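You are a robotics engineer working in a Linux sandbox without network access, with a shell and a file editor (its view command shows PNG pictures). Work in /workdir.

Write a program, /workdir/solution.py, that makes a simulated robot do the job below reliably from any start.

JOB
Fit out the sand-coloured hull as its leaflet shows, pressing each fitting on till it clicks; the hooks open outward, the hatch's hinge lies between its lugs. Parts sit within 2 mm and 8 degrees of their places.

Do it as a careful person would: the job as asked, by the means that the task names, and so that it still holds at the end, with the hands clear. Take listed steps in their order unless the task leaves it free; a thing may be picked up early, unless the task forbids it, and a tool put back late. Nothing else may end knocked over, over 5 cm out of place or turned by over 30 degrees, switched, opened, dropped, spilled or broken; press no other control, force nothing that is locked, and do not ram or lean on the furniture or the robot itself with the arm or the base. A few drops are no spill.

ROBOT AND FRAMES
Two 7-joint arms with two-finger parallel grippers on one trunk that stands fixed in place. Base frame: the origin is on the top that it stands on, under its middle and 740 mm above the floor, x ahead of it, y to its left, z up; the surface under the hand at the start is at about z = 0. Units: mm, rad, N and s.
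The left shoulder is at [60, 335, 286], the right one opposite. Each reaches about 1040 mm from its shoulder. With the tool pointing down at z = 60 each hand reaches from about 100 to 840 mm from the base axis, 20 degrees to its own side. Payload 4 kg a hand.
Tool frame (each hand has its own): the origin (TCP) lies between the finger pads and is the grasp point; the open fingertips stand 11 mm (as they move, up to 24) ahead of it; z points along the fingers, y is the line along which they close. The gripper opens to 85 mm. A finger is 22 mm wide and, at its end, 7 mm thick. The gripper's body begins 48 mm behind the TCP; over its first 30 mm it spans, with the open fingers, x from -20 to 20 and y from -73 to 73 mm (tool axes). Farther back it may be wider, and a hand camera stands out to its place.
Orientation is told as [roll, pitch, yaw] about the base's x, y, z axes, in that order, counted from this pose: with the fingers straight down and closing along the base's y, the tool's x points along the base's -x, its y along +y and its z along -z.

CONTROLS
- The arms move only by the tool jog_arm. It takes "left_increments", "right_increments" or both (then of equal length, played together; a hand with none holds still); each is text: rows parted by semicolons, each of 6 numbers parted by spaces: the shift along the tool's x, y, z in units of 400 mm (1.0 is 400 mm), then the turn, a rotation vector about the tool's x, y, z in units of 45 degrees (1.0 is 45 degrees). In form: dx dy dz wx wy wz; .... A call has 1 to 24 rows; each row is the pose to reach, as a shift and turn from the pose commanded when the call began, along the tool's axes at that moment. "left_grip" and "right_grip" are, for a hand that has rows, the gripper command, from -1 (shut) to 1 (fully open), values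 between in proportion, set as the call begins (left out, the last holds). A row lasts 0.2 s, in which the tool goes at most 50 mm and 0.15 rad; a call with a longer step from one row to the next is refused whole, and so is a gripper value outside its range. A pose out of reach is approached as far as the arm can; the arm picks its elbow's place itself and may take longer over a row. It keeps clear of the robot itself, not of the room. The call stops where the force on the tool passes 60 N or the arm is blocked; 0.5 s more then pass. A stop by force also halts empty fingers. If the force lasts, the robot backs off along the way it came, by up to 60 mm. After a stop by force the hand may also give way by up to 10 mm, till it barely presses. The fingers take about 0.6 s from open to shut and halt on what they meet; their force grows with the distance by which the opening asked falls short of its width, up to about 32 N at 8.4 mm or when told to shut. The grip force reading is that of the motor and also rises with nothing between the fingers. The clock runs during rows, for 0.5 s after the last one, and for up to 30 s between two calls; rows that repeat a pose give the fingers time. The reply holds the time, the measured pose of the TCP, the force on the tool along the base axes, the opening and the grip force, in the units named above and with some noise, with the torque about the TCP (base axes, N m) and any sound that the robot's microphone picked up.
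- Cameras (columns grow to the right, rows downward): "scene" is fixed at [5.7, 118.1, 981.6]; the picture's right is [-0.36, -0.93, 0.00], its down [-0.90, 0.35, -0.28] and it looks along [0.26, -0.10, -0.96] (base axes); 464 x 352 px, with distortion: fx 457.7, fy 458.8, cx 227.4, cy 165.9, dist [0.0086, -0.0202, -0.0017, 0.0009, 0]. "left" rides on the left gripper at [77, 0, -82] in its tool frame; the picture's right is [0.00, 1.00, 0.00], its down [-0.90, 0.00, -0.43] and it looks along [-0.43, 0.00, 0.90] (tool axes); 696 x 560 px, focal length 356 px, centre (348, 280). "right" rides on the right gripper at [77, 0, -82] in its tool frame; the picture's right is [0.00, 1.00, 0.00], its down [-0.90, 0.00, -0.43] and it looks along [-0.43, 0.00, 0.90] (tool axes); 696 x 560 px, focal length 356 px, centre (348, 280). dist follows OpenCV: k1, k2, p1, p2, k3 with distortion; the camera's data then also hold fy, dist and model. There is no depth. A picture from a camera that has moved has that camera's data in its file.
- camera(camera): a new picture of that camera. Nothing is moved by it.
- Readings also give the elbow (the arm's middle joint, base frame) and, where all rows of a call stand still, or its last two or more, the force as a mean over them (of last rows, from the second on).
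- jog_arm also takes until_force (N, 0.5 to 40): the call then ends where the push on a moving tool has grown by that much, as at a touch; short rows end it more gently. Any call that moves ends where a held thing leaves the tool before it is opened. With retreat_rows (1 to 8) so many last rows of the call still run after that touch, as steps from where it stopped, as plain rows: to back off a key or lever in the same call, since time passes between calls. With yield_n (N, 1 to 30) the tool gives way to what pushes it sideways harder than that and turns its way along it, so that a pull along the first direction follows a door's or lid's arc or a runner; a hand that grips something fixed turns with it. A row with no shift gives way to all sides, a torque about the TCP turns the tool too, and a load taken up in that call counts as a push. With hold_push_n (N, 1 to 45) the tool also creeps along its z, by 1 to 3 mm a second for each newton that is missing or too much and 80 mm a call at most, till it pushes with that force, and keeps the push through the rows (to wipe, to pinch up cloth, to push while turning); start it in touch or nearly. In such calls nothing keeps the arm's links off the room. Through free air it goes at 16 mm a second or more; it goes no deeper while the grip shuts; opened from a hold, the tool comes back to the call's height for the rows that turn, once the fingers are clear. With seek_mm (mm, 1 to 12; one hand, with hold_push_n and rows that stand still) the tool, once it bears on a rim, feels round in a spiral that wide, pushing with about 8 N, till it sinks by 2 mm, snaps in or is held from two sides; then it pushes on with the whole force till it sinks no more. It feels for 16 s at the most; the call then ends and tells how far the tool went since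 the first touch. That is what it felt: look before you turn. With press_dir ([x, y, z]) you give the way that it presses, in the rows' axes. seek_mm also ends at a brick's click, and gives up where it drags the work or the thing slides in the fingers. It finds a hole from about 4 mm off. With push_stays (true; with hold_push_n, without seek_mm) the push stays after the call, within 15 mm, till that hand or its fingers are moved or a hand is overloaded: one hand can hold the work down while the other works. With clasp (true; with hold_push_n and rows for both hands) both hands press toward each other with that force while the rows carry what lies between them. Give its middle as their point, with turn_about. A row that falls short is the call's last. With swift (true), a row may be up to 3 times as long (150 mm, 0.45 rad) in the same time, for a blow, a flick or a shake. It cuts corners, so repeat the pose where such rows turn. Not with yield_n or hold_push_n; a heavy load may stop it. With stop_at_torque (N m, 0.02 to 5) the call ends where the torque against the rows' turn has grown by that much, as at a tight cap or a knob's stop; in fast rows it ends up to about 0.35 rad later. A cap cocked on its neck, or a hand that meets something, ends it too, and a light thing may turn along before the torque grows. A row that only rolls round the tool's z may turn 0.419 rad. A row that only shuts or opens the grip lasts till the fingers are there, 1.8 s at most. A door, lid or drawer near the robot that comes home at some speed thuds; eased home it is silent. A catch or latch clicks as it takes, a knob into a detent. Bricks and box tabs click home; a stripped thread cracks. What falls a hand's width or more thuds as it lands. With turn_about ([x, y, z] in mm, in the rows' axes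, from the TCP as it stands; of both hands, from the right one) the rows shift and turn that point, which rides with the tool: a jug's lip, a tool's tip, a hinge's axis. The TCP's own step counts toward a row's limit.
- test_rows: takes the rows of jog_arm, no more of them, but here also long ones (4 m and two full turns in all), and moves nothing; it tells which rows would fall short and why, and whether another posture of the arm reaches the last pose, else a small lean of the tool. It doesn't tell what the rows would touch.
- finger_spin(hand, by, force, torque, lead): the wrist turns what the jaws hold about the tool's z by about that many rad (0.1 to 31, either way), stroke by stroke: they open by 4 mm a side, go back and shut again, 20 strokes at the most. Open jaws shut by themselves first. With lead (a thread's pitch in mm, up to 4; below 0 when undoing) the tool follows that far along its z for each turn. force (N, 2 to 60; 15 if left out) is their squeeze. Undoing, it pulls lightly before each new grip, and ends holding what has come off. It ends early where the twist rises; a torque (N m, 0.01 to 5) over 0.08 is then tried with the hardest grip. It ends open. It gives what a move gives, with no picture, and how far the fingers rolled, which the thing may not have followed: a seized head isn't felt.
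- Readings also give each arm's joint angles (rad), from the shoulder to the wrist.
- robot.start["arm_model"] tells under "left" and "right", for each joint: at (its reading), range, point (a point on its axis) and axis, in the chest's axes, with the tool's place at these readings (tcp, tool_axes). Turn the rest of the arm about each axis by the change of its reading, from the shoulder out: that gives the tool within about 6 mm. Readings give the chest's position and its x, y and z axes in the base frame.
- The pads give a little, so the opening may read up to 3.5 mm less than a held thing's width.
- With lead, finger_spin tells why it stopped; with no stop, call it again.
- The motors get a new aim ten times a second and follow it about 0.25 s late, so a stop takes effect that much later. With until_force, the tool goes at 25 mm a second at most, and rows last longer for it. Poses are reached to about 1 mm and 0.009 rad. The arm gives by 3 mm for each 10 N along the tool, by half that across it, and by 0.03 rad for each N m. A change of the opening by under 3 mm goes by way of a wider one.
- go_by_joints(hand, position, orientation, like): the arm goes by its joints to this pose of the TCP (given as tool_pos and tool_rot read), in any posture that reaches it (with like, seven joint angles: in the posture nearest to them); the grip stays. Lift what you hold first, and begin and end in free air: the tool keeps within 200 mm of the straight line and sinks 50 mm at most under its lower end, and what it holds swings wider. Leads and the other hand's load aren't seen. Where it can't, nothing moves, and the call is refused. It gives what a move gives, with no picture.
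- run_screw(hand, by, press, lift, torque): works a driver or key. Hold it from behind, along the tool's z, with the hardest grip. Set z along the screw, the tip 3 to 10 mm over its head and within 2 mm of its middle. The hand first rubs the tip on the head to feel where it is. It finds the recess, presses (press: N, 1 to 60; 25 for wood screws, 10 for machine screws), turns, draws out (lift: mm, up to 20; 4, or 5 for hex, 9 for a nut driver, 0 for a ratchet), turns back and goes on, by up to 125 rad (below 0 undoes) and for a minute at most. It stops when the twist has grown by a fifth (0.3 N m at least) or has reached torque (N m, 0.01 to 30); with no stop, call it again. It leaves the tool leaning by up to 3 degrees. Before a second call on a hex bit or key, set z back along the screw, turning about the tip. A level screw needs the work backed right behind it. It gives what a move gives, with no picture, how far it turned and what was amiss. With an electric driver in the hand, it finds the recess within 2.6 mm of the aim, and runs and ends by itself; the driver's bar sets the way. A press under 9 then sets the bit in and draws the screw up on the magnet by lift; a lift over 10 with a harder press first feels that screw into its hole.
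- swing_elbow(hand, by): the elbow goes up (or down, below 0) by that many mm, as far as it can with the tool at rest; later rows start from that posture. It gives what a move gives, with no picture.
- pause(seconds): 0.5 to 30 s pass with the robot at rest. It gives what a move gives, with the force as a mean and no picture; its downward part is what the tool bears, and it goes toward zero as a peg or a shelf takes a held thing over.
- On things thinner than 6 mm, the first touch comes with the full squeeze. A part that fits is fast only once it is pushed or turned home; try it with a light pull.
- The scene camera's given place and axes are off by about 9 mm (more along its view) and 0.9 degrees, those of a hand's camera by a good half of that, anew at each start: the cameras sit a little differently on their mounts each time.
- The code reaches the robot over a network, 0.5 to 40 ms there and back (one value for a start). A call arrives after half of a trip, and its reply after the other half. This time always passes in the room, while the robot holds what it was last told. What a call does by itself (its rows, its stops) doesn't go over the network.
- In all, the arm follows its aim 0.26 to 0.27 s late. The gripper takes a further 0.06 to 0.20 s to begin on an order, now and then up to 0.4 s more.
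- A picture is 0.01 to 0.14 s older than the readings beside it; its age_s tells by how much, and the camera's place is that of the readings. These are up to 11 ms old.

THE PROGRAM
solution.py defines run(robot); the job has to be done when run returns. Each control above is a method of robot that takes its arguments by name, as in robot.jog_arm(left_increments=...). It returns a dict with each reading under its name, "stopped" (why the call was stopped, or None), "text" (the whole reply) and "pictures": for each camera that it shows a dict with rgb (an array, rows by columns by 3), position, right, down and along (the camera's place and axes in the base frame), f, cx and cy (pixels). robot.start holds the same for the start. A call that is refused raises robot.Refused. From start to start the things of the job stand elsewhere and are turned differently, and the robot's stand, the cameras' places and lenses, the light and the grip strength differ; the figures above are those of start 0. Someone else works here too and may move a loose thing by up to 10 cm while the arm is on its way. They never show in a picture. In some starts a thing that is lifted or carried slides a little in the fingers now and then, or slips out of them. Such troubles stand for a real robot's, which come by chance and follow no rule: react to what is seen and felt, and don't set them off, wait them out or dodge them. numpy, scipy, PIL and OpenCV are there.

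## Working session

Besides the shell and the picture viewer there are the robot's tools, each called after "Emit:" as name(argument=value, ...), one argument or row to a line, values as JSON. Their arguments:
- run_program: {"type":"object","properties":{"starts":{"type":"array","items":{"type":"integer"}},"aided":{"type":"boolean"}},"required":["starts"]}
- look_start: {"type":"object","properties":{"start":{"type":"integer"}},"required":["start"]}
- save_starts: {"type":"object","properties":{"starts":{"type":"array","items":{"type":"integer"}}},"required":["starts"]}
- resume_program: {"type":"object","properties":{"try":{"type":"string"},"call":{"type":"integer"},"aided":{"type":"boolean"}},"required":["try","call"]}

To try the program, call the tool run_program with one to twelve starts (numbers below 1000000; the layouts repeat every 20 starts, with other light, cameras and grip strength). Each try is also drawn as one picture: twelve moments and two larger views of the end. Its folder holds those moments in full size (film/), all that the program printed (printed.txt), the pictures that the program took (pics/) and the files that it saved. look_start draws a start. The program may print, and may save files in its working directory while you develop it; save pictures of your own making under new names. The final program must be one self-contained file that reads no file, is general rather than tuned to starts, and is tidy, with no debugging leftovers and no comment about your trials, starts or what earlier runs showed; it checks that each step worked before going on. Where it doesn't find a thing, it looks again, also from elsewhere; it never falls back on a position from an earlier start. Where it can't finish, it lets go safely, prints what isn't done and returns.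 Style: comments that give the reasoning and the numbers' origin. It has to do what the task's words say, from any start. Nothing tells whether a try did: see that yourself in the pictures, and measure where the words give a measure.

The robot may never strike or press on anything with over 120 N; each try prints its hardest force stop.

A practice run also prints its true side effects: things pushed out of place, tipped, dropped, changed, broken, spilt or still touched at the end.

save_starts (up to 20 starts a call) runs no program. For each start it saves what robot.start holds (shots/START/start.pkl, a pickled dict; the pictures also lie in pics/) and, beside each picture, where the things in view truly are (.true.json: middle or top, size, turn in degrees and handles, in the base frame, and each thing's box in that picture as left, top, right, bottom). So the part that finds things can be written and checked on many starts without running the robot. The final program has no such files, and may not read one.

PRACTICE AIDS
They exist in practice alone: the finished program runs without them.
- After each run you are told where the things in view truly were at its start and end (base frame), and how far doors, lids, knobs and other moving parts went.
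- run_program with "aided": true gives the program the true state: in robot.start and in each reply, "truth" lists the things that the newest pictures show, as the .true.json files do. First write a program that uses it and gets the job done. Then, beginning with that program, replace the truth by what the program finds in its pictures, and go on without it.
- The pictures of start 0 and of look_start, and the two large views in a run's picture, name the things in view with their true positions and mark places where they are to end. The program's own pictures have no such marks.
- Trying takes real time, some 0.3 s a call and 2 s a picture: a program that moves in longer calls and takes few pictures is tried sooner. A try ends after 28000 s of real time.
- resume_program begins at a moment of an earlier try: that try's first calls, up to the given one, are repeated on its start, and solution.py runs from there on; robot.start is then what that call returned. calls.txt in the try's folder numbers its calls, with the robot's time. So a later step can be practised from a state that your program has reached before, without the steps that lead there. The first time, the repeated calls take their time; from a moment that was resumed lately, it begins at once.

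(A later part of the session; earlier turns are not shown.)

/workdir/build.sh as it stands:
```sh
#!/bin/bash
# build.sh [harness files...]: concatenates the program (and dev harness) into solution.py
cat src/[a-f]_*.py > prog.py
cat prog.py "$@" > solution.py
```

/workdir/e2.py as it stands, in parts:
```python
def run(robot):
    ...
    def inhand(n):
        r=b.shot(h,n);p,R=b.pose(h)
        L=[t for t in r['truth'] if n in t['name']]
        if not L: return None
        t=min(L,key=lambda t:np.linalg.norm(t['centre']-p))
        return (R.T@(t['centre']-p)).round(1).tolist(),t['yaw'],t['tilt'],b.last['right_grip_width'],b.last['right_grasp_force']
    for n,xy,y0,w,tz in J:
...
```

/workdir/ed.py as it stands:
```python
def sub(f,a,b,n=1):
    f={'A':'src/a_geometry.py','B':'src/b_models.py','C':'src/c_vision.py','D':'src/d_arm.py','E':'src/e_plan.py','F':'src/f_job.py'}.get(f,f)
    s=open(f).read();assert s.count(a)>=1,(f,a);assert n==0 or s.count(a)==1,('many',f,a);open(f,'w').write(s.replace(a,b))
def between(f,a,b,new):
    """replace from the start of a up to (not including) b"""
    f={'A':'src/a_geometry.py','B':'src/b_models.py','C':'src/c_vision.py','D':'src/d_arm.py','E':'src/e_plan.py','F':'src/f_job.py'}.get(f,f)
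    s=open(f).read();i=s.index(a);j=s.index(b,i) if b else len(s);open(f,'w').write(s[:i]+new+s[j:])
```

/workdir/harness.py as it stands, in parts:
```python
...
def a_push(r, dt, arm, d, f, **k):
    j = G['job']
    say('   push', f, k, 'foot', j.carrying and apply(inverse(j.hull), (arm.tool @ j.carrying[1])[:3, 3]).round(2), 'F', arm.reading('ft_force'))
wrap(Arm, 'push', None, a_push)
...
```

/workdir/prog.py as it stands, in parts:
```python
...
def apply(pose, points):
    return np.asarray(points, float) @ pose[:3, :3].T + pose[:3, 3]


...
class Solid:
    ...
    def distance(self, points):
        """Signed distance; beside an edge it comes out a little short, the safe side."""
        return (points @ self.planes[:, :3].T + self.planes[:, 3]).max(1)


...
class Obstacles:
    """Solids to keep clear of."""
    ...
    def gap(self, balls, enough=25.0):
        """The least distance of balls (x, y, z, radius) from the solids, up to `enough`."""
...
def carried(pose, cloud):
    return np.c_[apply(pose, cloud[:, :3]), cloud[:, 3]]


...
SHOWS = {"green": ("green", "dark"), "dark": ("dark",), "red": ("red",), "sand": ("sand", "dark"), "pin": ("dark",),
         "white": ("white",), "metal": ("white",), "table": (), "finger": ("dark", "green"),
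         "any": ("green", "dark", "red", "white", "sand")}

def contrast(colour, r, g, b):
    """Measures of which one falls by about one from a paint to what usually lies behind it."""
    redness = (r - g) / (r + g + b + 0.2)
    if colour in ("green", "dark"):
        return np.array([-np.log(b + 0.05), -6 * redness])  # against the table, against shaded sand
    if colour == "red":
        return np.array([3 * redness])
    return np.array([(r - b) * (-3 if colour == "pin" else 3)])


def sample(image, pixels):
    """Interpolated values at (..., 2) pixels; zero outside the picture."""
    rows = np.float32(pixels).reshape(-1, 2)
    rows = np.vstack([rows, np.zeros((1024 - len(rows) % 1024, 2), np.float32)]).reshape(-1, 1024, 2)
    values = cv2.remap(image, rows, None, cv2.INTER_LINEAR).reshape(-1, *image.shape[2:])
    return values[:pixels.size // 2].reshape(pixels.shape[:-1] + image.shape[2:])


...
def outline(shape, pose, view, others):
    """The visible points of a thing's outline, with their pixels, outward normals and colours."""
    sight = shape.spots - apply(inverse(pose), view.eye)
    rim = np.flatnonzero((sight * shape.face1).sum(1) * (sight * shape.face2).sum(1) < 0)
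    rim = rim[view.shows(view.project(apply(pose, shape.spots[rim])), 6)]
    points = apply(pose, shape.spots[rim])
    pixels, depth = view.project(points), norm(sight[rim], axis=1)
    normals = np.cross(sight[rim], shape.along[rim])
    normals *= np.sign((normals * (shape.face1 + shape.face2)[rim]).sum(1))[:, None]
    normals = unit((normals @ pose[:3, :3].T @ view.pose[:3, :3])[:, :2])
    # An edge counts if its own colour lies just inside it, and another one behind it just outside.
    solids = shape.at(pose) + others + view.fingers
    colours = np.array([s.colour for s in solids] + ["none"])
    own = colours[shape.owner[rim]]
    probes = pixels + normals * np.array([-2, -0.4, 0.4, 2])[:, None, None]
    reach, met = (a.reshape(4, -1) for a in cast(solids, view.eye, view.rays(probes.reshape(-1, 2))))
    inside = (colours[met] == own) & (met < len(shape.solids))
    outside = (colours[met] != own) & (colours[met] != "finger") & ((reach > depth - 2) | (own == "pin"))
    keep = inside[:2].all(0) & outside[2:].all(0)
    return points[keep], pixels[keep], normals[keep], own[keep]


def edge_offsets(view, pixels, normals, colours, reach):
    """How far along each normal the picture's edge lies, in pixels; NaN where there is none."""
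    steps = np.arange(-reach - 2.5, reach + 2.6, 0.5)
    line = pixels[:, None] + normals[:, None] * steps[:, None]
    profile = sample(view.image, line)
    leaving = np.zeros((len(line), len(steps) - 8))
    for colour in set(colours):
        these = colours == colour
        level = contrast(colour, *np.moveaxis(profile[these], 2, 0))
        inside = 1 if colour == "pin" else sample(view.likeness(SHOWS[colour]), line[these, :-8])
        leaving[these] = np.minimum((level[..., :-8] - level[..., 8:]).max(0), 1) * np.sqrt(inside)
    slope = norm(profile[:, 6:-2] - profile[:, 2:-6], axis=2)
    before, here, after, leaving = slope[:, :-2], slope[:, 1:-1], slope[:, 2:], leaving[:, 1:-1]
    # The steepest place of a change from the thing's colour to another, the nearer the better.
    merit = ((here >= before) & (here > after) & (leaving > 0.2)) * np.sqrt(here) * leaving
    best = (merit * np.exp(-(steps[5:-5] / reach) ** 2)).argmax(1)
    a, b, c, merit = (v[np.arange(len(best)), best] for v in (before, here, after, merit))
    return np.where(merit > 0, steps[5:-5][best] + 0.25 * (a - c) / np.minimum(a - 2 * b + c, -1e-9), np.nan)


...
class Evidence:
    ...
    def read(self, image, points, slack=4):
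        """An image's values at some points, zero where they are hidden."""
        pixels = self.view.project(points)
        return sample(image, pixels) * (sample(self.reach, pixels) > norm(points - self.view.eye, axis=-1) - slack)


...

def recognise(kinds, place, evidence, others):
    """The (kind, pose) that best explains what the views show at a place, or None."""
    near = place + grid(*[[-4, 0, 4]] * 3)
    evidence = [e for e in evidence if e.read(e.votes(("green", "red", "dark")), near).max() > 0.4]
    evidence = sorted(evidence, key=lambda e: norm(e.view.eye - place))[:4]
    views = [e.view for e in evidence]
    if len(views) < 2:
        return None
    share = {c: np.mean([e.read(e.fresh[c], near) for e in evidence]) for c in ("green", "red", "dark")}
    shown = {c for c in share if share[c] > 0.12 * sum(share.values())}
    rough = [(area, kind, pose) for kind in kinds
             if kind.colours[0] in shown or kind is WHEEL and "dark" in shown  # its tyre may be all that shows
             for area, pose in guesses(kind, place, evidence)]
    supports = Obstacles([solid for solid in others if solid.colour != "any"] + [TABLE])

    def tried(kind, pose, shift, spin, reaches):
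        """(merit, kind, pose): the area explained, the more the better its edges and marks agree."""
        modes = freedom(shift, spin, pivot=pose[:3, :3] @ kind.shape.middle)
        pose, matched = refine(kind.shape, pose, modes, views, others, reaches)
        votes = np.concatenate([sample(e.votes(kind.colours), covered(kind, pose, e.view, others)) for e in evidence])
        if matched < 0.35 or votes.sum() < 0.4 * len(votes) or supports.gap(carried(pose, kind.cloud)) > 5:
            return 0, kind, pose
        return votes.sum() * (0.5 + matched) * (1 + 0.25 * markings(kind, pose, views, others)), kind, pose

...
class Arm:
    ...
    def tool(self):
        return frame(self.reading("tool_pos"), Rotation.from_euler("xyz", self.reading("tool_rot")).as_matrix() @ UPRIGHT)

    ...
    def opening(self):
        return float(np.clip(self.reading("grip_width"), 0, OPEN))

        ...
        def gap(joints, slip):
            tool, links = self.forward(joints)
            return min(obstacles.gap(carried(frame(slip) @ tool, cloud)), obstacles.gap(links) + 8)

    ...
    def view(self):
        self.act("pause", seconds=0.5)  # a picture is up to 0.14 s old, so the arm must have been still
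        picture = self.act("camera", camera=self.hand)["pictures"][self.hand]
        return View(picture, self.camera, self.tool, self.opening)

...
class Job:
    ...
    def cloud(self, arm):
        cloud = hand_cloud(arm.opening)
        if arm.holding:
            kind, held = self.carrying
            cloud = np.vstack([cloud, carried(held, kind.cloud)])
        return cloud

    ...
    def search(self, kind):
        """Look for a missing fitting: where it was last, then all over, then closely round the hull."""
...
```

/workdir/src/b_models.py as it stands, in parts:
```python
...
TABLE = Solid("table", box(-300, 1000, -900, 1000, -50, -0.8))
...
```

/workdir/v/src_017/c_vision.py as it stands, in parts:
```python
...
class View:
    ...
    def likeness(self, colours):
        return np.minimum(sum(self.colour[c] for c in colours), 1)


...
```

```bash
cd /workdir; cat > p1.py <<'EOF'
from ed import *
between('C','def contrast(colour','def sample(','''def contrast(colour, r, g, b):
    """Measures of which one falls by about one from a paint to what usually lies behind it."""
    total = r + g + b + 0.2
    darkness, redness, greenness = -np.log(b + 0.05), (r - g) / total, (g - b) / total
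    return np.array({"dark": [darkness, -6 * redness],  # against the table, against shaded sand
                     "green": [darkness, -6 * redness], "green on dark": [darkness, -6 * redness, 6 * greenness],
                     "red": [3 * redness], "pin": [3 * (b - r)]}.get(colour, [3 * (r - b)]))


''')
sub('C','''    keep = inside[:2].all(0) & outside[2:].all(0)
''','''    keep = inside[:2].all(0) & outside[2:].all(0)
    own = np.where((own == "green") & np.isin(colours[met[3]], ("dark", "metal")), "green on dark", own)
''')
sub('C','''sample(view.likeness(SHOWS[colour]), line''','''sample(view.likeness(SHOWS[colour.split()[0]]), line''')
sub('C','''def recognise(kinds''','''def possible(kind, pose, others):
    """Whether a fitting rests on something and is not sunk in it; a foot in its socket is a quarter of it."""
    points = apply(pose, kind.cloud[:, :3])
    gaps = np.min([solid.distance(points) for solid in [*others, TABLE] if solid.colour != "any"], 0)
    return gaps.min() < 5 and (gaps < -1.5).mean() < 0.35


def recognise(kinds''')
sub('C','''    supports = Obstacles([solid for solid in others if solid.colour != "any"] + [TABLE])
''','')
sub('C','''supports.gap(carried(pose, kind.cloud)) > 5''','''not possible(kind, pose, others)''')
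EOF
python3 p1.py; ./build.sh harness.py; export OMP_NUM_THREADS=1 OPENBLAS_NUM_THREADS=1
(for s in 18 1 5 19; do python3 t6.py 018_start$s; done > v/r1.txt 2>&1 &) ; (for s in 11 10 4 13; do python3 t6.py 018_start$s; done > v/r2.txt 2>&1 &) ; sleep 5; grep -n -B6 -A8 "pop" runs/018_start5/trace.txt | cut -c1-210
```

```text
124-[398] plan 1.6s left seat w 22.0 tip [ 6.9  0.  17.8] tilt 12/10 cam [-0.   1.  -0.2] spare 14 8 cost 0.00 0.08 q3 0.0 0.0
125-[402]    pickview 83 m 0.87 a 1.00
126-[408]    measure 84 w 21.9 m 0.80 a 1.00 [ 0.37  0.17 -0.19 -0.21  0.76  0.23] err [ 0.1  0.6 -0.1] yaw 96/-85 tilt 1/0 hull [-0.4  -0.03]
127-[421]    measure 85 w 21.9 m 0.71 a 0.96 [-0.04  0.05  0.09 -0.15 -0.2   0.21] err [ 0.5 -0.3  0.5] yaw -90/88 tilt 0/2 hull [0.1  0.26]
128-[424]    >> jog_arm heard: snap
129-[424]    push 6 {} foot [  52.7  -162.43   16.29] F [-0.7 -1.   6. ]
130:[425]    >> jog_arm heard: pop
131-[426]    PRESS mud flap
132-[431]    >> jog_arm heard: snap
133-[431]    push 12 {} foot [  42.51 -162.53   36.8 ] F [-3.7  3.7 11.7]
134-[434]    sits True [86] m 0.57 a 0.84 mud flap [0.43 0.39 0.81] err [ 0.8  0.3 -0.2] yaw -90/89 tilt 1/0
135-[434]    -> True
136-[434] == attempt mud flap [ -52.  -161.6   16. ] setbacks 0 t 748.8
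137-[444] study [87, 88, 89] 0.8s hull [415.09  64.7   -0.16] 0.00 rack [261.4 232.8] n 3
138-[444]     + mud flap [260.  250.6  26.8] err [ 0.  -0.4 -0.2] yaw 95/-86 tilt 0/0
139-[444] plan 0.6s left seat w 22.0 tip [ 7.8  0.  18.7] tilt 20/20 cam [-0.   0.9 -0.3] spare 14 8 cost 0.00 0.08 q3 0.0 0.0
140-[448]    pickview 90 m 0.88 a 0.99
141-[454]    measure 91 w 22.0 m 0.81 a 1.00 [-0.7   0.15  0.36 -0.14 -2.03  0.11] err [-0.5  0.5  0.4] yaw 95/-86 tilt 2/0 hull [-0.25  0.29]
142-[464]    measure 92 w 22.0 m 0.80 a 0.98 [ 0.01  0.02 -0.01 -0.07 -0.12  0.07] err [ 0.1 -0.8  0.6] yaw -90/89 tilt 0/1 hull [0.45 0.17]
143-[466]    >> jog_arm heard: snap
144-[466]    push 6 {} foot [ -52.07 -162.56   16.27] F [0.1 0.2 7.7]
145:[467]    >> jog_arm heard: pop
146-[468]    PRESS mud flap
147-[473]    >> jog_arm heard: snap
148-[473]    push 12 {} foot [ -64.81 -163.07   37.72] F [-0.6  1.6 12.5]
149-[476]    sits True [93] m 0.90 a 0.98 mud flap [0.55 0.87 1.15] err [-0.3  0.3  0.3] yaw -91/90 tilt 1/0
150-[476]    -> True
151-[476] == attempt mud flap [ 52.  152.6  16. ] setbacks 0 t 826.2
152-[486] study [94, 95, 96] 1.0s hull [415.23  64.66  -0.16] 0.21 rack [261.4 232.6] n 2
153-[486]     + mud flap [257.3 286.3  26.6] err [ 0.3 -0.7 -0.4] yaw 95/-86 tilt 1/0
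--
180-[569]    sits True [108, 109] m 0.87 a 0.87 tow hook [0.92 1.27 1.8 ] err [ 0.2 -0.2  1.1] yaw -89/-90 tilt 2/0
181-[569]    sits True [108, 109] m 0.92 a 0.89 tow hook [1.   1.31 1.43] err [ 0.3 -0.3  1.2] yaw -89/-90 tilt 1/0
182-[569]    sits True [108, 109] m 0.89 a 0.82 mud flap [0.19 0.82 0.98] err [0.4 0.5 0.2] yaw -91/89 tilt 0/0
183-[569]    sits True [108, 109] m 0.84 a 0.89 mud flap [ 0.27 -0.47  0.66] err [ 0.3 -0.4 -1.1] yaw -90/90 tilt 1/0
184-[569]    sits True [108, 109] m 0.86 a 0.80 mud flap [0.18 0.7  0.43] err [0.1 0.5 0.2] yaw -90/90 tilt 0/0
185-[569]    sits True [108, 109] m 0.87 a 0.95 mud flap [0.21 0.65 1.  ] err [0.1 0.2 0.1] yaw -89/90 tilt 1/0
186:[570] END real 1056 sim 1006.6 ['snap', 'snap', 'snap', 'snap', 'snap', 'snap', 'snap', 'pop', 'snap', 'snap', 'pop', 'snap', 'snap', 'snap'] {'go_by_joints': 553, 'pause': 89, 'camera': 125, 'jog_arm': 185
```

```bash
cd /workdir; cat > rr.sh <<'EOF'
#!/bin/bash
# rr.sh RUN a b hand: short replies
python3 - "$@" <<'PY'
import sys,re
run,a,b=sys.argv[1],int(sys.argv[2]),int(sys.argv[3]);hand=sys.argv[4] if len(sys.argv)>4 else 'left'
for blk in re.split(r'\n(?=#\d+ )','\n'+open(f'runs/{run}/replies.txt').read()):
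    m=re.match(r'#(\d+) (\w+) (.*)',blk)
    if not m or not a<=int(m[1])<=b or m[2] in('camera',): continue
    g=lambda k:(re.search(hand+'_'+k+r': (.*)',blk) or [0,''])[1]
    extra=[l for l in blk.split('\n')[1:] if l and not l.startswith(('left_','right_','time','chest','head'))]
    arg=re.sub(r"'(like|orientation)': \[.*?(\]|$)",'',m[3]);arg=re.sub(r'(\.\d\d)\d+',r'\1',arg);arg=re.sub(r"(0.00 0.00 0.00 0 0 0;?)+",'0',arg)
    print(m[1],m[2],arg[:110],'\n    ',g('tool_pos'),g('tool_rot'),'F',g('ft_force'),'w',g('grip_width'),g('grasp_force'),' | '.join(extra)[:160])
PY
EOF
chmod +x rr.sh; ./rr.sh 018_start5 422 426; ./rr.sh 018_start5 465 468; grep -n "pop" runs/018_start10/trace.txt | cut -c1-100
```

```text
422 go_by_joints {'hand': 'left', 'position': [467.65, -99.26, 66.50], , } 
     [468.0, -99.7, 66.9] [-0.009, -0.183, -1.565] F [0.6, -0.4, -0.7] w 21.9 18.5 
423 go_by_joints {'hand': 'left', 'position': [467.65, -99.26, 66.50], , } 
     [467.8, -99.5, 66.5] [-0.009, -0.183, -1.565] F [-0.8, 0.4, -0.3] w 21.9 18.8 
424 jog_arm {'left_increments': '00.00 0 
     [467.7, -100.1, 57.3] [-0.009, -0.187, -1.568] F [-0.7, -1.0, 6.0] w 21.9 18.7 left joints allow a turn about the tool's z of: [6.109, -1.396] | heard: snap
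425 jog_arm {'left_increments': '0', 'left_grip': -0.29} 
     [467.7, -99.9, 57.2] [-0.009, -0.187, -1.568] F [0.5, 0.2, 0.6] w 29.8 0.0 left joints allow a turn about the tool's z of: [6.109, -1.396] | heard: pop
426 go_by_joints {'hand': 'left', 'position': [467.95, -94.32, 86.67], , } 
     [468.0, -94.6, 86.6] [-0.007, -0.188, -1.568] F [-0.4, -0.9, 0.4] w 29.8 0.1 
465 go_by_joints {'hand': 'left', 'position': [363.68, -97.17, 66.53], , } 
     [363.7, -97.4, 66.3] [-0.009, -0.311, -1.562] F [-0.4, -0.3, 0.7] w 22.0 18.7 
466 jog_arm {'left_increments': '00.00 0 
     [363.7, -97.8, 57.3] [-0.007, -0.314, -1.564] F [0.1, 0.2, 7.7] w 22.0 18.4 left joints allow a turn about the tool's z of: [6.283, -1.571] | heard: snap
467 jog_arm {'left_increments': '0', 'left_grip': -0.29} 
     [363.7, -97.6, 57.2] [-0.007, -0.316, -1.562] F [0.0, -0.5, -0.8] w 30.0 0.1 left joints allow a turn about the tool's z of: [6.283, -1.571] | heard: pop
468 go_by_joints {'hand': 'left', 'position': [363.82, -88.27, 85.71], , } 
     [363.8, -88.2, 85.9] [-0.007, -0.316, -1.562] F [0.4, 0.4, 0.0] w 30.0 0.0 
115:[393]    >> jog_arm heard: pop
149:[496]    >> go_by_joints heard: pop
153:[506]    >> jog_arm heard: pop
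161:[532]    >> go_by_joints heard: pop
166:[543]    >> jog_arm heard: pop
182:[584]    >> pause heard: pop
210:[655] END real 1338 sim 1328.4 ['snap', 'snap', 'snap', 'snap', 'snap', 'snap', 'snap', 'pop', '
```

```bash
cd /workdir; sed -n 108,192p runs/018_start10/trace.txt | cut -c1-170 | grep -v "study\|  + "; grep -h "push" runs/018_start{1,4,5,11,19}/trace.txt | awk '{print $1,$3,$4,$5,$6,$7,$8,$9,$10,$11,$12,$13,$14,$15}' | grep -- "16[0-9]\.\|15[0-4]\." | grep " -\?5[0-3]\."
```

```text
[364] plan 2.8s right seat w 22.0 tip [-4.9  0.  15.7] tilt 7/10 cam [-0.   1.   0.2] spare 14 8 cost 0.00 0.11 q3 0.0 0.0
[368]    pickview 82 m 0.74 a 0.99
[375]    measure 83 w 22.0 m 0.61 a 1.00 [ 0.62  0.17  0.47 -0.09  1.75 -0.16] err [-0.1 -0.2 -0.8] yaw 94/-86 tilt 1/0 hull [0.05 0.01]
[388]    measure 84 w 22.0 m 0.73 a 0.96 [-0.03  0.02  0.04  0.02  0.03 -0.14] err [ 0.7 -1.  -1.7] yaw 90/-89 tilt 0/1 hull [0.83 0.2 ]
[392]    >> jog_arm heard: snap
[392]    push 6 {} foot [  52.18 -161.95   15.1 ] F [-1.5 -3.4  6.1]
[393]    >> jog_arm heard: pop
[394]    PRESS mud flap
[399]    >> jog_arm heard: snap
[399]    push 12 {} foot [  50.14 -161.37   36.29] F [-2.1 -2.4 12.4]
[402]    sits True [85] m 0.80 a 0.94 mud flap [0.43 0.39 0.84] err [-0.2 -0.5 -0.3] yaw -90/-90 tilt 1/0
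[402]    -> True
[402] == attempt mud flap [ -52.  -161.6   16. ] setbacks 0 t 794.5
[412] plan 0.8s right seat w 22.0 tip [ 7.8  0.  18.7] tilt 18/20 cam [ 0.  -0.9  0.3] spare 14 8 cost 0.00 0.08 q3 0.0 0.0
[416]    pickview 89 m 0.75 a 0.99
[424]    measure 90 w 22.0 m 0.62 a 1.00 [ 0.79 -0.15 -0.5   0.38  1.09 -0.26] err [-0.3 -0.4 -0.4] yaw 93/-86 tilt 1/0 hull [0. 0.]
[433]    measure 91 w 22.0 m 0.35 a 0.99 [ 0.3   0.3   0.44 -0.35  0.85 -0.09] err [ 0.3  0.  -0.9] yaw -90/92 tilt 1/1 hull [-1.15 -0.13]
[436]    >> jog_arm heard: snap
[436]    push 6 {} foot [ -51.86 -160.85   15.14] F [0.4 0.1 6.3]
[440]    sits True [92] m 0.67 a 0.99 mud flap [ 0.6  -0.35  0.4 ] err [-0.5 -0.3 -0.9] yaw -90/91 tilt 0/0
[440]    -> True
[440] == attempt mud flap [ 52.  152.6  16. ] setbacks 0 t 868.0
[451] plan 8.2s right seat w 22.0 tip [ 7.9  0.  20.8] tilt 29/30 cam [ 0.  -0.9 -0.5] spare 14 8 cost 0.00 0.09 q3 0.0 0.0
[455]    pickview 96 m 0.82 a 0.98
[461]    measure 97 w 22.0 m 0.87 a 0.99 [-1.52  0.12 -0.39 -0.01 -2.44  0.02] err [-0.8  0.9  0.1] yaw 94/-86 tilt 2/0 hull [-0.56 -0.3 ]
[466]    measure 98 w 22.0 m 0.72 a 0.99 [-3.79  0.07  1.01 -0.03 -9.   -0.  ] err [-0.6  2.   0.3] yaw 90/-90 tilt 9/2 hull [1.37 0.32]
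[466] !! refused go_by_joints it found no way there; nothing moved {'hand': 'right', 'position': [468.41976778840814, 415.98611458329106, 65.00097039195816], 'like': [0.9
[466] XX attempt Blocked it found no way there; nothing moved
[467] !! refused go_by_joints it found no way there; nothing moved {'hand': 'right', 'position': [495.4773779636475, 348.3647296009459, 308.00389704602594], 'like': [1.03
[468]    >> jog_arm heard: snap
[468]    >> jog_arm stopped in row 1 (right hand): the force on the tool changed by as much as was asked; the commanded pose now lies on the row's line, as far along as t
[471] == attempt mud flap [ 52.  152.6  16. ] setbacks 1 t 932.2
[482] plan 8.3s right seat w 22.0 tip [ 8.7  0.  19.5] tilt 39/30 cam [-0.   0.9  0.5] spare 7 8 cost 0.11 0.10 q3 0.0 0.0
[487]    pickview 102 m 0.72 a 0.90
[495]    measure 103 w 22.1 m 0.66 a 0.99 [ 2.31  0.   -9.89 -0.66 -7.63  0.75] err [-0.1  0.2  9.6] yaw 89/-90 tilt 2/3 hull [0. 0.]
[496]    >> go_by_joints heard: pop
[501]    measure 104 w 22.1 m 0.75 a 0.99 [-0.29  0.11  0.42  0.03  0.81 -0.18] err [0.5 0.1 9.1] yaw 90/-89 tilt 1/2 hull [0.27 0.07]
[502]    >> go_by_joints heard: snap
[505]    push 6 {} foot [ 51.91 152.93  26.15] F [-2.5 -2.9  6.9]
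[506]    >> jog_arm heard: pop
[507]    PRESS mud flap
[507] XX attempt Blocked the fingers cannot get at its top
[508] == attempt mud flap [ 52.  152.6  16. ] setbacks 2 t 1012.8
[521] plan 14.9s right seat w 22.0 tip [ 7.9  0.  20.8] tilt 30/30 cam [0.  0.9 0.5] spare 7 8 cost 0.11 0.09 q3 0.0 0.0
[526]    pickview 108 m 0.72 a 0.94
[531]    >> jog_arm heard: snap
[532]    >> go_by_joints heard: pop
[534]    measure 109 w 21.8 m 0.14 a 0.99 [-1.54  0.22  4.04 -0.11  0.12 -0.25] err [-0.3  1.   5.3] yaw 90/-90 tilt 0/0 hull [-0.17 -0.62]
[538]    measure 110 w 21.8 m 0.11 a 0.99 [-1.01  0.04  1.27  0.03 -0.37 -0.12] err [-0.2  0.5  3.3] yaw 90/-90 tilt 0/0 hull [ 0.28 -0.02]
[542]    >> jog_arm heard: snap
[542]    push 6 {} foot [ 52.13 153.22  19.92] F [-1.5 -3.5  5.4]
[543]    >> jog_arm heard: pop
[544]    PRESS mud flap
[544] XX attempt Blocked the fingers cannot get at its top
[544] == attempt mud flap [ 52.  152.6  16. ] setbacks 3 t 1091.2
[555]    PRESS mud flap
[555] XX attempt Blocked the fingers cannot get at its top
[555] == attempt mud flap [ 52.  152.6  16. ] setbacks 4 t 1117.4
[564]    PRESS mud flap
[564] XX attempt Blocked the fingers cannot get at its top
[564] == attempt mud flap [ 52.  152.6  16. ] setbacks 5 t 1138.0
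[573] plan 9.7s right seat w 22.0 tip [ 6.4  0.  23.4] tilt 30/30 cam [-0.   0.9  0.5] spare 7 8 cost 0.11 0.11 q3 0.0 0.0
[578]    pickview 120 m 0.78 a 0.98
[583]    >> go_by_joints heard: snap
[584]    >> pause heard: pop
[585]    measure 121 w 22.0 m 0.11 a 0.99 [-0.15  0.09  2.93 -0.06  2.06 -0.06] err [-0.1  0.1  1.7] yaw 90/-90 tilt 2/3 hull [ 0.52 -0.48]
[590]    measure 122 w 22.0 m 0.50 a 0.99 [ 0.15  0.18  0.17 -0.25  0.03  0.03] err [-0.3 -0.4  0.9] yaw 90/-91 tilt 0/0 hull [-0.16  0.3 ]
[594]    >> jog_arm heard: snap
[594]    push 6 {} foot [ 52.09 153.09  17.46] F [-1.8 -2.4  5.7]
[598]    sits True [123] m 0.68 a 0.97 mud flap [ 0.63 -0.93  1.01] err [-0.3 -0.6 -2.1] yaw -90/-90 tilt 1/0
[598]    -> True
[598] == attempt mud flap [-52.  152.6  16. ] setbacks 0 t 1206.1
[608] plan 6.5s right seat w 22.0 tip [ 7.9  0.  20.8] tilt 29/30 cam [-0.   0.9  0.5] spare 14 8 cost 0.00 0.09 q3 0.0 0.0
[330] 6 {} foot [ 52.15 -162.35 15.55] F [-0.6 -1.7 4.8]  
[367] 6 {} foot [ -52.19 -162.32 15.51] F [-0.8 1.3 6.8]  
[404] 6 {} foot [ 52.3 153.56 16.07] F [-1.1 0.5 4. ] 
[448] 6 {} foot [ 52.13 -160.48 15.94] F [-3.6 2. 5.9]  
[486] 6 {} foot [ -50.61 -163.17 22.38] F [0.5 1.3 7.4]  
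[492] 6 {} foot [ -51.02 -163.4 22.96] F [0.2 1.5 4.9]  
[499] 6 {} foot [ -50.69 -163.36 22.33] F [-0.1 0.4 5.8]  
[543] 6 {} foot [ 52.19 151.68 15.87] F [-2.2 -1.5 6.1]  
[424] 6 {} foot [ 52.7 -162.43 16.29] F [-0.7 -1. 6. ] 
[466] 6 {} foot [ -52.07 -162.56 16.27] F [0.1 0.2 7.7]  
[508] 6 {} foot [ 52.19 152.19 16.38] F [-2.1 -1.3 4.8]  
[613] 6 {} foot [ 51.63 -161.28 16.73] F [-3.6 3.6 5.4]  
[652] 6 {} foot [ -51.74 -162.1 15.83] F [-1.3 1.8 6.6]  
[690] 6 {} foot [ 52.41 151.97 15.21] F [-2.1 -2.3 6.1]  
[350] 6 {} foot [ 52.17 -161.89 15.82] F [-0.7 -0.4 7.2]  
[391] 6 {} foot [ -51.76 -162.14 16.65] F [-1.3 -1.1 5.2]  
[425] 6 {} foot [ 52.47 152.52 16.4 ] F [-1.8 -2.6 5.7] 
```

```bash
cd /workdir; cat > solution.py <<'EOF'
def run(robot):
    def show(tag,r):
        print(tag,r['left_tool_pos'],r['left_ft_force'],r['left_wrist_torque'],r['left_grip_width'],r['left_grasp_force'],[l for l in r['text'].split('\n') if 'heard' in l or 'stopped' in l])
    def truth():
        r=robot.camera(camera='left');print([(t['centre'],t['yaw'],t['tilt']) for t in r['truth'] if ('flap' in t['name'] and t['centre'][0]>340) or 'hull' in t['name']])
    truth()
    show('pause',robot.pause(seconds=1));truth()
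    show('still',robot.jog_arm(left_increments='0 0 0 0 0 0;0 0 0 0 0 0'));truth()
    for w in (18,22.5,26,30):
        show(w,robot.jog_arm(left_increments='0 0 0 0 0 0',left_grip=w/85*2-1));truth()
EOF
cat v/r1.txt v/r2.txt | wc -l; sed -n 1,3p runs/018_start5/calls.txt; sed -n 422,427p runs/018_start5/calls.txt | cut -c1-150
```

```text
69
1 3.3 s go_by_joints
2 5.3 s go_by_joints
3 7.8 s go_by_joints
422 721.0 s go_by_joints
423 721.8 s go_by_joints
424 724.7 s jog_arm
425 726.2 s jog_arm
426 727.1 s go_by_joints
427 728.1 s go_by_joints
```

Emit:
resume_program(
  try="018_start5",
  call=424,
  aided=true,
)

```text
start 5: the program ran to its end; ended at 730 s after 13 calls; force stops 0; side effects: none; picture: runs/019_start5/film.png
truly, at the start (base frame, mm): large mud flap middle [255.0, 323.0, 27.0], turned -86.0 degrees; large mud flap middle [257.0, 287.0, 27.0], turned -86.0 degrees; large mud flap middle [260.0, 251.0, 27.0], turned -86.0 degrees; large mud flap middle [263.0, 215.0, 27.0], turned -86.0 degrees; large tow hook middle [278.0, 78.0, 19.0], turned 88.0 degrees; large tow hook middle [302.0, 140.0, 13.0], turned 6.0 degrees; large spare wheel middle [160.0, 227.0, 7.0], turned -22.0 degrees; large armour plate middle [172.0, -50.0, 5.0], turned 25.0 degrees; large hatch cover middle [289.0, -109.0, 6.0], turned -123.0 degrees; large stowage box middle [251.0, -40.0, 11.0], turned -92.0 degrees; large sand-coloured hull middle [415.0, 65.0, 36.0], turned -90.0 degrees; leaflet middle [618.0, 69.0, 133.0], turned -95.0 degrees; fittings rack middle [261.0, 233.0, 8.0], turned -86.0 degrees; road wheel middle [409.0, -268.0, 10.0], turned -90.0 degrees; road wheel middle [337.0, -268.0, 10.0], turned -90.0 degrees; toothed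 drive wheel middle [481.0, -268.0, 10.0], turned -90.0 degrees
truly, at the end (base frame, mm): large mud flap middle [255.0, 323.0, 27.0], turned -86.0 degrees; large mud flap middle [257.0, 287.0, 27.0], turned -86.0 degrees; large mud flap middle [260.0, 251.0, 27.0], turned -86.0 degrees; large mud flap middle [467.0, -97.0, 35.0], turned 88.0 degrees; large tow hook middle [432.0, -98.0, 43.0], turned -90.0 degrees; large tow hook middle [400.0, -98.0, 43.0], turned -90.0 degrees; large spare wheel middle [415.0, -60.0, 59.0], turned -93.0 degrees; large armour plate middle [415.0, 40.0, 57.0], turned 90.0 degrees; large hatch cover middle [415.0, 127.0, 58.0], turned -90.0 degrees; large stowage box middle [414.0, 222.0, 41.0], turned -90.0 degrees; large sand-coloured hull middle [415.0, 66.0, 36.0], turned -90.0 degrees; toothed drive wheel middle [481.0, -268.0, 10.0], turned -90.0 degrees; road wheel middle [409.0, -268.0, 10.0], turned -90.0 degrees; road wheel middle [337.0, -268.0, 10.0], turned -90.0 degrees; leaflet middle [618.0, 69.0, 133.0], turned -95.0 degrees; idler wheel middle [481.0, -340.0, 10.0], turned -90.0 degrees
[([468.0, -97.0, 35.0], 88.0, 1), ([415.0, 66.0, 36.0], -90.0, 0)]
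pause [467.8, -99.7, 57.6] [-1.8, 2.5, 6.2] [0.07, 0.02, -0.07] 21.9 18.0 []
[([468.0, -97.0, 35.0], 88.0, 1), ([415.0, 66.0, 36.0], -90.0, 0)]
still [467.8, -99.7, 57.5] [-2.3, 0.9, 5.2] [0.06, 0.05, -0.05] 21.9 18.0 []
[([468.0, -97.0, 35.0], 88.0, 1), ([415.0, 66.0, 36.0], -90.0, 0)]
18 [467.7, -99.7, 57.5] [-0.7, 0.1, 0.5] [0.01, -0.01, 0.02] 21.9 9.1 ['heard: pop']
[([467.0, -97.0, 35.0], 88.0, 1), ([415.0, 66.0, 36.0], -90.0, 0)]
22.5 [467.7, -99.5, 57.3] [-0.9, -0.3, 0.2] [0.01, -0.01, -0.01] 22.2 0.0 []
[([467.0, -97.0, 35.0], 88.0, 0), ([415.0, 66.0, 36.0], -90.0, 0)]
26 [467.7, -99.5, 57.3] [-0.9, 0.6, 0.0] [-0.02, 0.03, 0.01] 26.2 0.2 []
[([467.0, -97.0, 35.0], 88.0, 0), ([415.0, 66.0, 36.0], -90.0, 0)]
30 [467.7, -99.5, 57.3] [-0.6, 0.3, -0.4] [-0.01, 0.01, 0.0] 29.7 0.2 []
[([467.0, -97.0, 35.0], 88.0, 0), ([415.0, 66.0, 36.0], -90.0, 0)]
```

```bash
cd /workdir; cat v/r1.txt v/r2.txt | grep "+" | awk '{for(i=1;i<=NF;i++) if($i=="m") m=$(i+1); print m, $0}' | sort -n | head -40 | cut -c5-140; cat v/r1.txt v/r2.txt | grep -c "+"; pgrep -f t6.py
```

```text
     + mud flap [348.9  56.4   4.9] m 0.33 err [  75.9 -120.6  -22.1] yaw 1/-83 tilt 87/0
     + mud flap [347.3  54.2   9.5] m 0.39 err [  74.3 -122.8  -17.5] yaw -116/-83 tilt 102/0
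     + mud flap [346.   43.8  11.4] m 0.41 err [  60.  -167.2  -15.6] yaw 159/-92 tilt 7/0
     + armour plate [355.3  42.2  66. ] m 0.43 err [ 1.3  2.2 -2. ] yaw 75/76 tilt 5/0
     + tow hook [298.1 214.3  19.1] m 0.62 err [ 0.1 -0.7  0.1] yaw -164/-162 tilt 0/0
     + tow hook [315.5  75.9   5.5] m 0.63 err [ 0.5  0.9 -1.5] yaw 26/27 tilt 94/98
     + tow hook [315.8  75.6   5.5] m 0.65 err [ 0.8  0.6 -1.5] yaw 25/27 tilt 94/98
     + mud flap [264.3 248.2  26.5] m 0.67 err [ 0.3 -0.8 -0.5] yaw 96/-83 tilt 2/0
     + tow hook [316.5  75.6   5.3] m 0.67 err [ 1.5  0.6 -1.7] yaw 22/27 tilt 94/98
     + tow hook [315.3  75.2   8. ] m 0.69 err [0.3 0.2 1. ] yaw 27/27 tilt 97/98
     + tow hook [315.3  75.2   8.2] m 0.70 err [0.3 0.2 1.2] yaw 26/27 tilt 98/98
     + tow hook [316.   75.6   5.5] m 0.70 err [ 1.   0.6 -1.5] yaw 24/27 tilt 94/98
     + armour plate [354.1  39.6  68.3] m 0.72 err [ 0.1 -0.4  0.3] yaw 76/76 tilt 0/0
     + mud flap [260.1 514.1  26.5] m 0.72 err [ 0.1  0.1 -0.5] yaw 94/-86 tilt 0/0
     + mud flap [264.3 248.4  26.4] m 0.72 err [ 0.3 -0.6 -0.6] yaw 97/-83 tilt 1/0
     + mud flap [275.5 190.   25.6] m 0.72 err [-0.5  0.  -1.4] yaw 90/-94 tilt 3/0
     + mud flap [296.2 348.8  26.2] m 0.72 err [ 0.2 -0.2 -0.8] yaw 90/-91 tilt 2/0
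     + armour plate [186.6  97.2   4.8] m 0.73 err [-0.4  0.2 -0.2] yaw 53/-127 tilt 0/0
     + mud flap [268.7 212.8  26.4] m 0.73 err [-0.3 -0.2 -0.6] yaw 96/-83 tilt 0/0
     + mud flap [295.5 312.7  26.9] m 0.73 err [-0.5 -0.3 -0.1] yaw 89/-91 tilt 2/0
     + tow hook [224.1  -0.9  19.3] m 0.73 err [0.1 0.1 0.3] yaw -28/-28 tilt 0/0
     + tow hook [277.7 141.7  28.1] m 0.73 err [-0.3  3.7  2.1] yaw 98/-83 tilt 21/0
     + tow hook [277.9 141.4  28. ] m 0.73 err [-0.1  3.4  2. ] yaw 99/-83 tilt 22/0
     + tow hook [315.5  75.3   7.5] m 0.73 err [0.5 0.3 0.5] yaw 25/27 tilt 100/98
     + mud flap [252.9 412.5  27.2] m 0.74 err [-0.1 -0.5  0.2] yaw 88/-90 tilt 0/0
     + mud flap [265.6 441.9  25.4] m 0.74 err [-0.4 -0.1 -1.6] yaw 92/-86 tilt 2/0
     + mud flap [287.1 247.   27.8] m 0.74 err [ 0.1 -0.   0.8] yaw 92/-92 tilt 3/0
     + tow hook [225.4  -1.2   5.5] m 0.74 err [-0.6 -0.2  0.5] yaw -147/-149 tilt 94/94
     + armour plate [397.1  39.6  74.7] m 0.75 err [ 0.1 -0.4  0.7] yaw 90/-90 tilt 90/90
     + mud flap [252.6 226.9  28.3] m 0.75 err [-0.4 -0.1  1.3] yaw 75/-109 tilt 2/0
     + mud flap [295.2 277.   26.7] m 0.75 err [ 0.2 -0.  -0.3] yaw 88/-91 tilt 1/0
     + tow hook [278.  137.8  27.1] m 0.75 err [ 0.  -0.2  1.1] yaw -84/-83 tilt 0/0
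     + tow hook [301.8  99.4  19.2] m 0.75 err [-0.2  0.4  0.2] yaw 75/76 tilt 0/0
     + armour plate [354.5  39.4  68.5] m 0.76 err [ 0.5 -0.6  0.5] yaw 76/76 tilt 1/0
     + mud flap [273.5 177.1  26.9] m 0.76 err [ 0.5  0.1 -0.1] yaw 97/-83 tilt 0/0
     + tow hook [293.9 201.8  27. ] m 0.76 err [-0.1 -0.2  1. ] yaw -92/-91 tilt 0/0
     + armour plate [353.6  39.4  68.9] m 0.77 err [-0.4 -0.6  0.9] yaw 76/76 tilt 0/0
     + armour plate [354.   39.7  68.3] m 0.77 err [-0.  -0.3  0.3] yaw 76/76 tilt 0/0
     + armour plate [354.2  39.6  68.1] m 0.77 err [ 0.2 -0.4  0.1] yaw 76/76 tilt 1/0
     + armour plate [354.3  39.5  68.4] m 0.77 err [ 0.3 -0.5  0.4] yaw 76/76 tilt 0/0
265
```

```bash
cd /workdir; cat > solution.py <<'EOF'
def run(robot):
    def show(tag,r):
        print(tag,r['left_tool_pos'],r['left_tool_rot'],r['left_ft_force'],r['left_wrist_torque'],r['left_grip_width'],r['left_grasp_force'],[l for l in r['text'].split('\n') if 'heard' in l or 'stopped' in l])
    show('pause',robot.pause(seconds=1))
    for k in range(4):
        show('up',robot.jog_arm(left_increments=';'.join(['0 0 %f 0 0 0'%(-.5/400)]*4)))
    show('open',robot.jog_arm(left_increments='0 0 0 0 0 0',left_grip=30/85*2-1))
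EOF
```

```text
(no output)
```

Emit:
resume_program(
  try="018_start5",
  call=424,
)

```text
start 5: the program ran to its end; ended at 730 s after 6 calls; force stops 0; side effects: none; picture: runs/020_start5/film.png
truly, at the start (base frame, mm): large mud flap middle [255.0, 323.0, 27.0], turned -86.0 degrees; large mud flap middle [257.0, 287.0, 27.0], turned -86.0 degrees; large mud flap middle [260.0, 251.0, 27.0], turned -86.0 degrees; large mud flap middle [263.0, 215.0, 27.0], turned -86.0 degrees; large tow hook middle [278.0, 78.0, 19.0], turned 88.0 degrees; large tow hook middle [302.0, 140.0, 13.0], turned 6.0 degrees; large spare wheel middle [160.0, 227.0, 7.0], turned -22.0 degrees; large armour plate middle [172.0, -50.0, 5.0], turned 25.0 degrees; large hatch cover middle [289.0, -109.0, 6.0], turned -123.0 degrees; large stowage box middle [251.0, -40.0, 11.0], turned -92.0 degrees; large sand-coloured hull middle [415.0, 65.0, 36.0], turned -90.0 degrees; leaflet middle [618.0, 69.0, 133.0], turned -95.0 degrees; fittings rack middle [261.0, 233.0, 8.0], turned -86.0 degrees; road wheel middle [409.0, -268.0, 10.0], turned -90.0 degrees; road wheel middle [337.0, -268.0, 10.0], turned -90.0 degrees; toothed drive wheel middle [481.0, -268.0, 10.0], turned -90.0 degrees
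truly, at the end (base frame, mm): large mud flap middle [255.0, 323.0, 27.0], turned -86.0 degrees; large mud flap middle [257.0, 287.0, 27.0], turned -86.0 degrees; large mud flap middle [260.0, 251.0, 27.0], turned -86.0 degrees; large mud flap middle [468.0, -97.0, 35.0], turned 88.0 degrees; large tow hook middle [432.0, -98.0, 43.0], turned -90.0 degrees; large tow hook middle [400.0, -98.0, 43.0], turned -90.0 degrees; large spare wheel middle [415.0, -60.0, 59.0], turned -93.0 degrees; large armour plate middle [415.0, 40.0, 57.0], turned 90.0 degrees; large hatch cover middle [415.0, 127.0, 58.0], turned -90.0 degrees; large stowage box middle [414.0, 222.0, 41.0], turned -90.0 degrees; large sand-coloured hull middle [415.0, 66.0, 36.0], turned -90.0 degrees; toothed drive wheel middle [481.0, -268.0, 10.0], turned -90.0 degrees; road wheel middle [337.0, -268.0, 10.0], turned -90.0 degrees; leaflet middle [618.0, 69.0, 133.0], turned -95.0 degrees; idler wheel middle [481.0, -340.0, 10.0], turned -90.0 degrees; road wheel middle [265.0, -268.0, 10.0], turned -90.0 degrees
pause [467.8, -99.7, 57.6] [-0.007, -0.185, -1.564] [-1.7, 1.3, 4.7] [0.02, 0.08, -0.03] 21.9 18.4 []
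up [467.8, -99.7, 57.5] [-0.007, -0.185, -1.564] [-1.0, 1.3, 6.2] [0.07, 0.03, -0.07] 21.9 18.9 []
up [467.7, -99.6, 57.5] [-0.005, -0.189, -1.564] [0.1, -0.6, 3.8] [-0.04, 0.02, -0.05] 21.9 18.1 []
up [467.7, -99.6, 57.5] [-0.007, -0.187, -1.562] [-1.7, 0.0, 4.3] [-0.03, 0.01, 0.02] 21.9 19.1 []
up [467.7, -99.6, 57.5] [-0.007, -0.187, -1.564] [-0.6, 0.1, 2.6] [-0.02, -0.03, 0.01] 21.9 18.5 []
open [467.7, -99.5, 56.4] [-0.007, -0.187, -1.564] [0.3, -0.4, -0.1] [0.01, -0.02, -0.01] 29.7 0.0 []
```

```bash
cd /workdir; sed -n 13,45p runs/018_start10/trace.txt | cut -c1-260; grep -h "refused" runs/018_start{1,4,5,11,19,18}/trace.txt | sed -E 's/(\.[0-9]{2})[0-9]+/\1/g' | cut -c1-260; grep "XX" runs/018_start19/trace.txt
```

```text
[44] == attempt armour plate [  0.   -24.52  52.  ] setbacks 0 t 93.4
[67] calibrated right [-2.   -1.32 -3.92 -3.62 -2.96  8.96] [415.  264.4  -0.5] z[0. 0. 1.] x[ 1.  0. -0.]
[70] XX attempt Setback no view of the place
[70] == attempt armour plate [  0.   -24.52  52.  ] setbacks 1 t 175.3
[77] XX attempt Setback no view of the place
[77] == attempt armour plate [  0.   -24.52  52.  ] setbacks 2 t 188.5
[89] study [27, 28] 1.6s hull [414.99 264.44  -0.49] 0.01 rack [266.8 424.1] n 10
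[89]     + armour plate [ 51.1 127.7   4.8] err [ 0.1 -0.3 -0.2] yaw 24/-156 tilt 0/0
[89] plan 2.5s right seat w 44 tip [0.  0.  4.5] tilt 0/0 cam [ 0. -1.  0.] spare 14 8 cost 0.14 0.07 q3 -0.7 0.0
[89] XX attempt Blocked no free way there
[89] == attempt armour plate [  0.   -24.52  52.  ] setbacks 3 t 210.8
[95] study [29, 30] 1.7s hull [414.99 264.44  -0.49] 0.01 rack [266.8 424.1] n 10
[95]     + armour plate [ 51.1 127.7   4.8] err [ 0.1 -0.3 -0.2] yaw 24/-156 tilt 0/0
[95] plan 0.5s right seat w 44 tip [3. 0. 4.] tilt 0/0 cam [ 0. -1.  0.] spare 14 8 cost 0.14 0.11 q3 -0.7 0.0
[95] XX attempt Blocked no free way there
[95] == attempt armour plate [  0.   -24.52  52.  ] setbacks 4 t 225.4
[102] XX attempt Setback no view of the place
[102] == attempt armour plate [  0.   -24.52  52.  ] setbacks 5 t 244.3
[109] XX attempt Setback no view of the place
[109] == attempt armour plate [  0.   -24.52  52.  ] setbacks 6 t 260.4
[116] XX attempt Setback no view of the place
[116] == attempt armour plate [  0.   -24.52  52.  ] setbacks 7 t 273.9
[127] !! refused go_by_joints it found no way there; nothing moved {'hand': 'left', 'position': [83.19039391291477, 130.81310943272481, 150.0], 'like': [1.1414963529420437, 0.276914573684933, 0.0, 2.247945002847466, -0.24161018678412782, 0.9878432153226324, 0.
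[127] study [37, 38] 1.2s hull [414.99 264.44  -0.49] 0.01 rack [266.8 424.1] n 10
[127]     + armour plate [ 50.7 127.4   4.7] err [-0.3 -0.6 -0.3] yaw 23/-156 tilt 0/0
[127] plan 0.7s right seat w 44 tip [3.1 0.  4.9] tilt 10/10 cam [-0.  -1.  -0.2] spare 14 8 cost 0.14 0.17 q3 -0.35 0.0
[133]    pickview 39 m 0.95 a 0.99
[139]    measure 40 w 43.8 m 0.92 a 0.99 [ 0.16  0.13 -0.37  0.2  -0.17 -0.18] err [-0.4 -0.6 -0.4] yaw 24/-156 tilt 0/0 hull [0. 0.]
[149]    measure 41 w 43.8 m 0.88 a 0.98 [ 0.01 -0.    0.12  0.11 -0.4  -0.03] err [ 0.2  0.5 -0.2] yaw -90/90 tilt 0/0 hull [-0.16 -0.1 ]
[153]    >> jog_arm heard: snap
[153]    push 6 {} foot [  0.06 -24.08  52.53] F [-2.  -2.5  6.9]
[157]    sits True [42] m 0.92 a 0.98 armour plate [0.19 0.83 0.4 ] err [ 0.2  0.1 -0.1] yaw -90/90 tilt 0/0
[157]    -> True
[219] !! refused go_by_joints it found no way there; nothing moved {'hand': 'left', 'position': [397.34, 40.27, 118.08], 'like': [1.11, 0.52, 0.0, 2.25, 1.54, 0.60, -2.54], 'orientation': [-0.00, 0.68, 3.13]}
[72] XX attempt Setback no view of the place
```

```bash
cd /workdir; cat t8.py; ls shots | tr '\n' ' '; ls shots/3 shots/3/pics; pgrep -f t6.py; cat v/r1.txt v/r2.txt | grep "+" | python3 -c "
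import sys,re
for l in sys.stdin:
    m=re.search(r'err \[(.*?)\] yaw (-?\d+)/(-?\d+) tilt (\d+)/(\d+)',l)
    if not m: print(l,end='');continue
    e=[float(x) for x in m[1].split()];dy=(int(m[2])-int(m[3])+90)%180-90
    if 'hook' in l: dy=(int(m[2])-int(m[3])+180)%360-180
    if max(map(abs,e))>1.6 or abs(dy)>5 and 'wheel' not in l or abs(int(m[4])-int(m[5]))>5: print(l,end='')
"
```

```text
# plan chains for parts lying about in all ways
from dev import *
L=Log('017');rng=np.random.default_rng(int(sys.argv[1]))
st=[r for r in L.of('studied') if r[1][0]==8][0][2]
for num,downs in ((6,[X,X,X]),(8,[X,X,X]),(0,[Z,Z]),(1,[Z,Z]),(2,[Z,X]),(3,[Z,X,Y]),(4,[Y+.07*Z,-Y+.07*Z,-X])):
  kind,seat=STEPS[num]
  for down in downs:
    j=L.set(st);j.fitted={i:STEPS[i] for i in range(num)};j.loose=[t for t in j.loose if t.kind in (HOOK,FLAP) and num<6]
    while True:
        p=frame([rng.uniform(150,480),rng.uniform(-200,350),0],about_z(rng.uniform(0,7)))@kind.lying(down)
        if Obstacles(j.solids()).gap(carried(p,kind.cloud))>1: break
    t=Thing(kind,p);j.loose.append(t);out=[];t0=time.time()
    for step in range(5):
        goals = [Goal(0, [j.hull @ seat @ twin], seat=True) for twin in kind.twins] + j.stands(t)
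        r=plan(kind,t.pose,goals,j.options(t),lambda n:0)
        if not r: out.append('NONE');break
        a,b=r.pick.pose@r.grasp,r.place.pose@r.grasp
        out.append('%s w%d %.0f/%.0f>%s'%(r.arm.hand[0],r.width,*(np.arccos(np.clip([-a[2,2],-b[2,2]],-1,1))/DEG),'seat' if r.seat else '%.0f'%r.place.pose[2,2]))
        if r.arm is not j.arms[0]: j.arms.reverse()
        if r.seat: break
        t.pose=r.place.pose
    print(num,kind.name,down,p[:2,3].round(),'%.0fs'%(time.time()-t0),' | '.join(out),flush=True)
0 1 10 11 12 13 14 15 16 17 18 19 2 3 4 5 6 7 8 9 shots/3:
pics
start.pkl

shots/3/pics:
000_left.json
000_left.png
000_left.true.json
000_right.json
000_right.png
000_right.true.json
000_scene.json
000_scene.png
000_scene.true.json
    + tow hook [277.7 141.7  28.1] m 0.73 err [-0.3  3.7  2.1] yaw 98/-83 tilt 21/0
    + mud flap [273.1 177.2  26.9] m 0.80 err [ 0.1  0.2 -0.1] yaw 96/-83 tilt 180/0
    + mud flap [347.3  54.2   9.5] m 0.39 err [  74.3 -122.8  -17.5] yaw -116/-83 tilt 102/0
    + tow hook [316.5  75.6   5.3] m 0.67 err [ 1.5  0.6 -1.7] yaw 22/27 tilt 94/98
    + tow hook [277.9 141.4  28. ] m 0.73 err [-0.1  3.4  2. ] yaw 99/-83 tilt 22/0
    + armour plate [355.3  42.2  66. ] m 0.43 err [ 1.3  2.2 -2. ] yaw 75/76 tilt 5/0
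    + mud flap [348.9  56.4   4.9] m 0.33 err [  75.9 -120.6  -22.1] yaw 1/-83 tilt 87/0
    + tow hook [225.4   0.2  10.8] m 0.84 err [ 0.4  0.2 -0.2] yaw 58/30 tilt 90/90
    + mud flap [346.   43.8  11.4] m 0.41 err [  60.  -167.2  -15.6] yaw 159/-92 tilt 7/0
```

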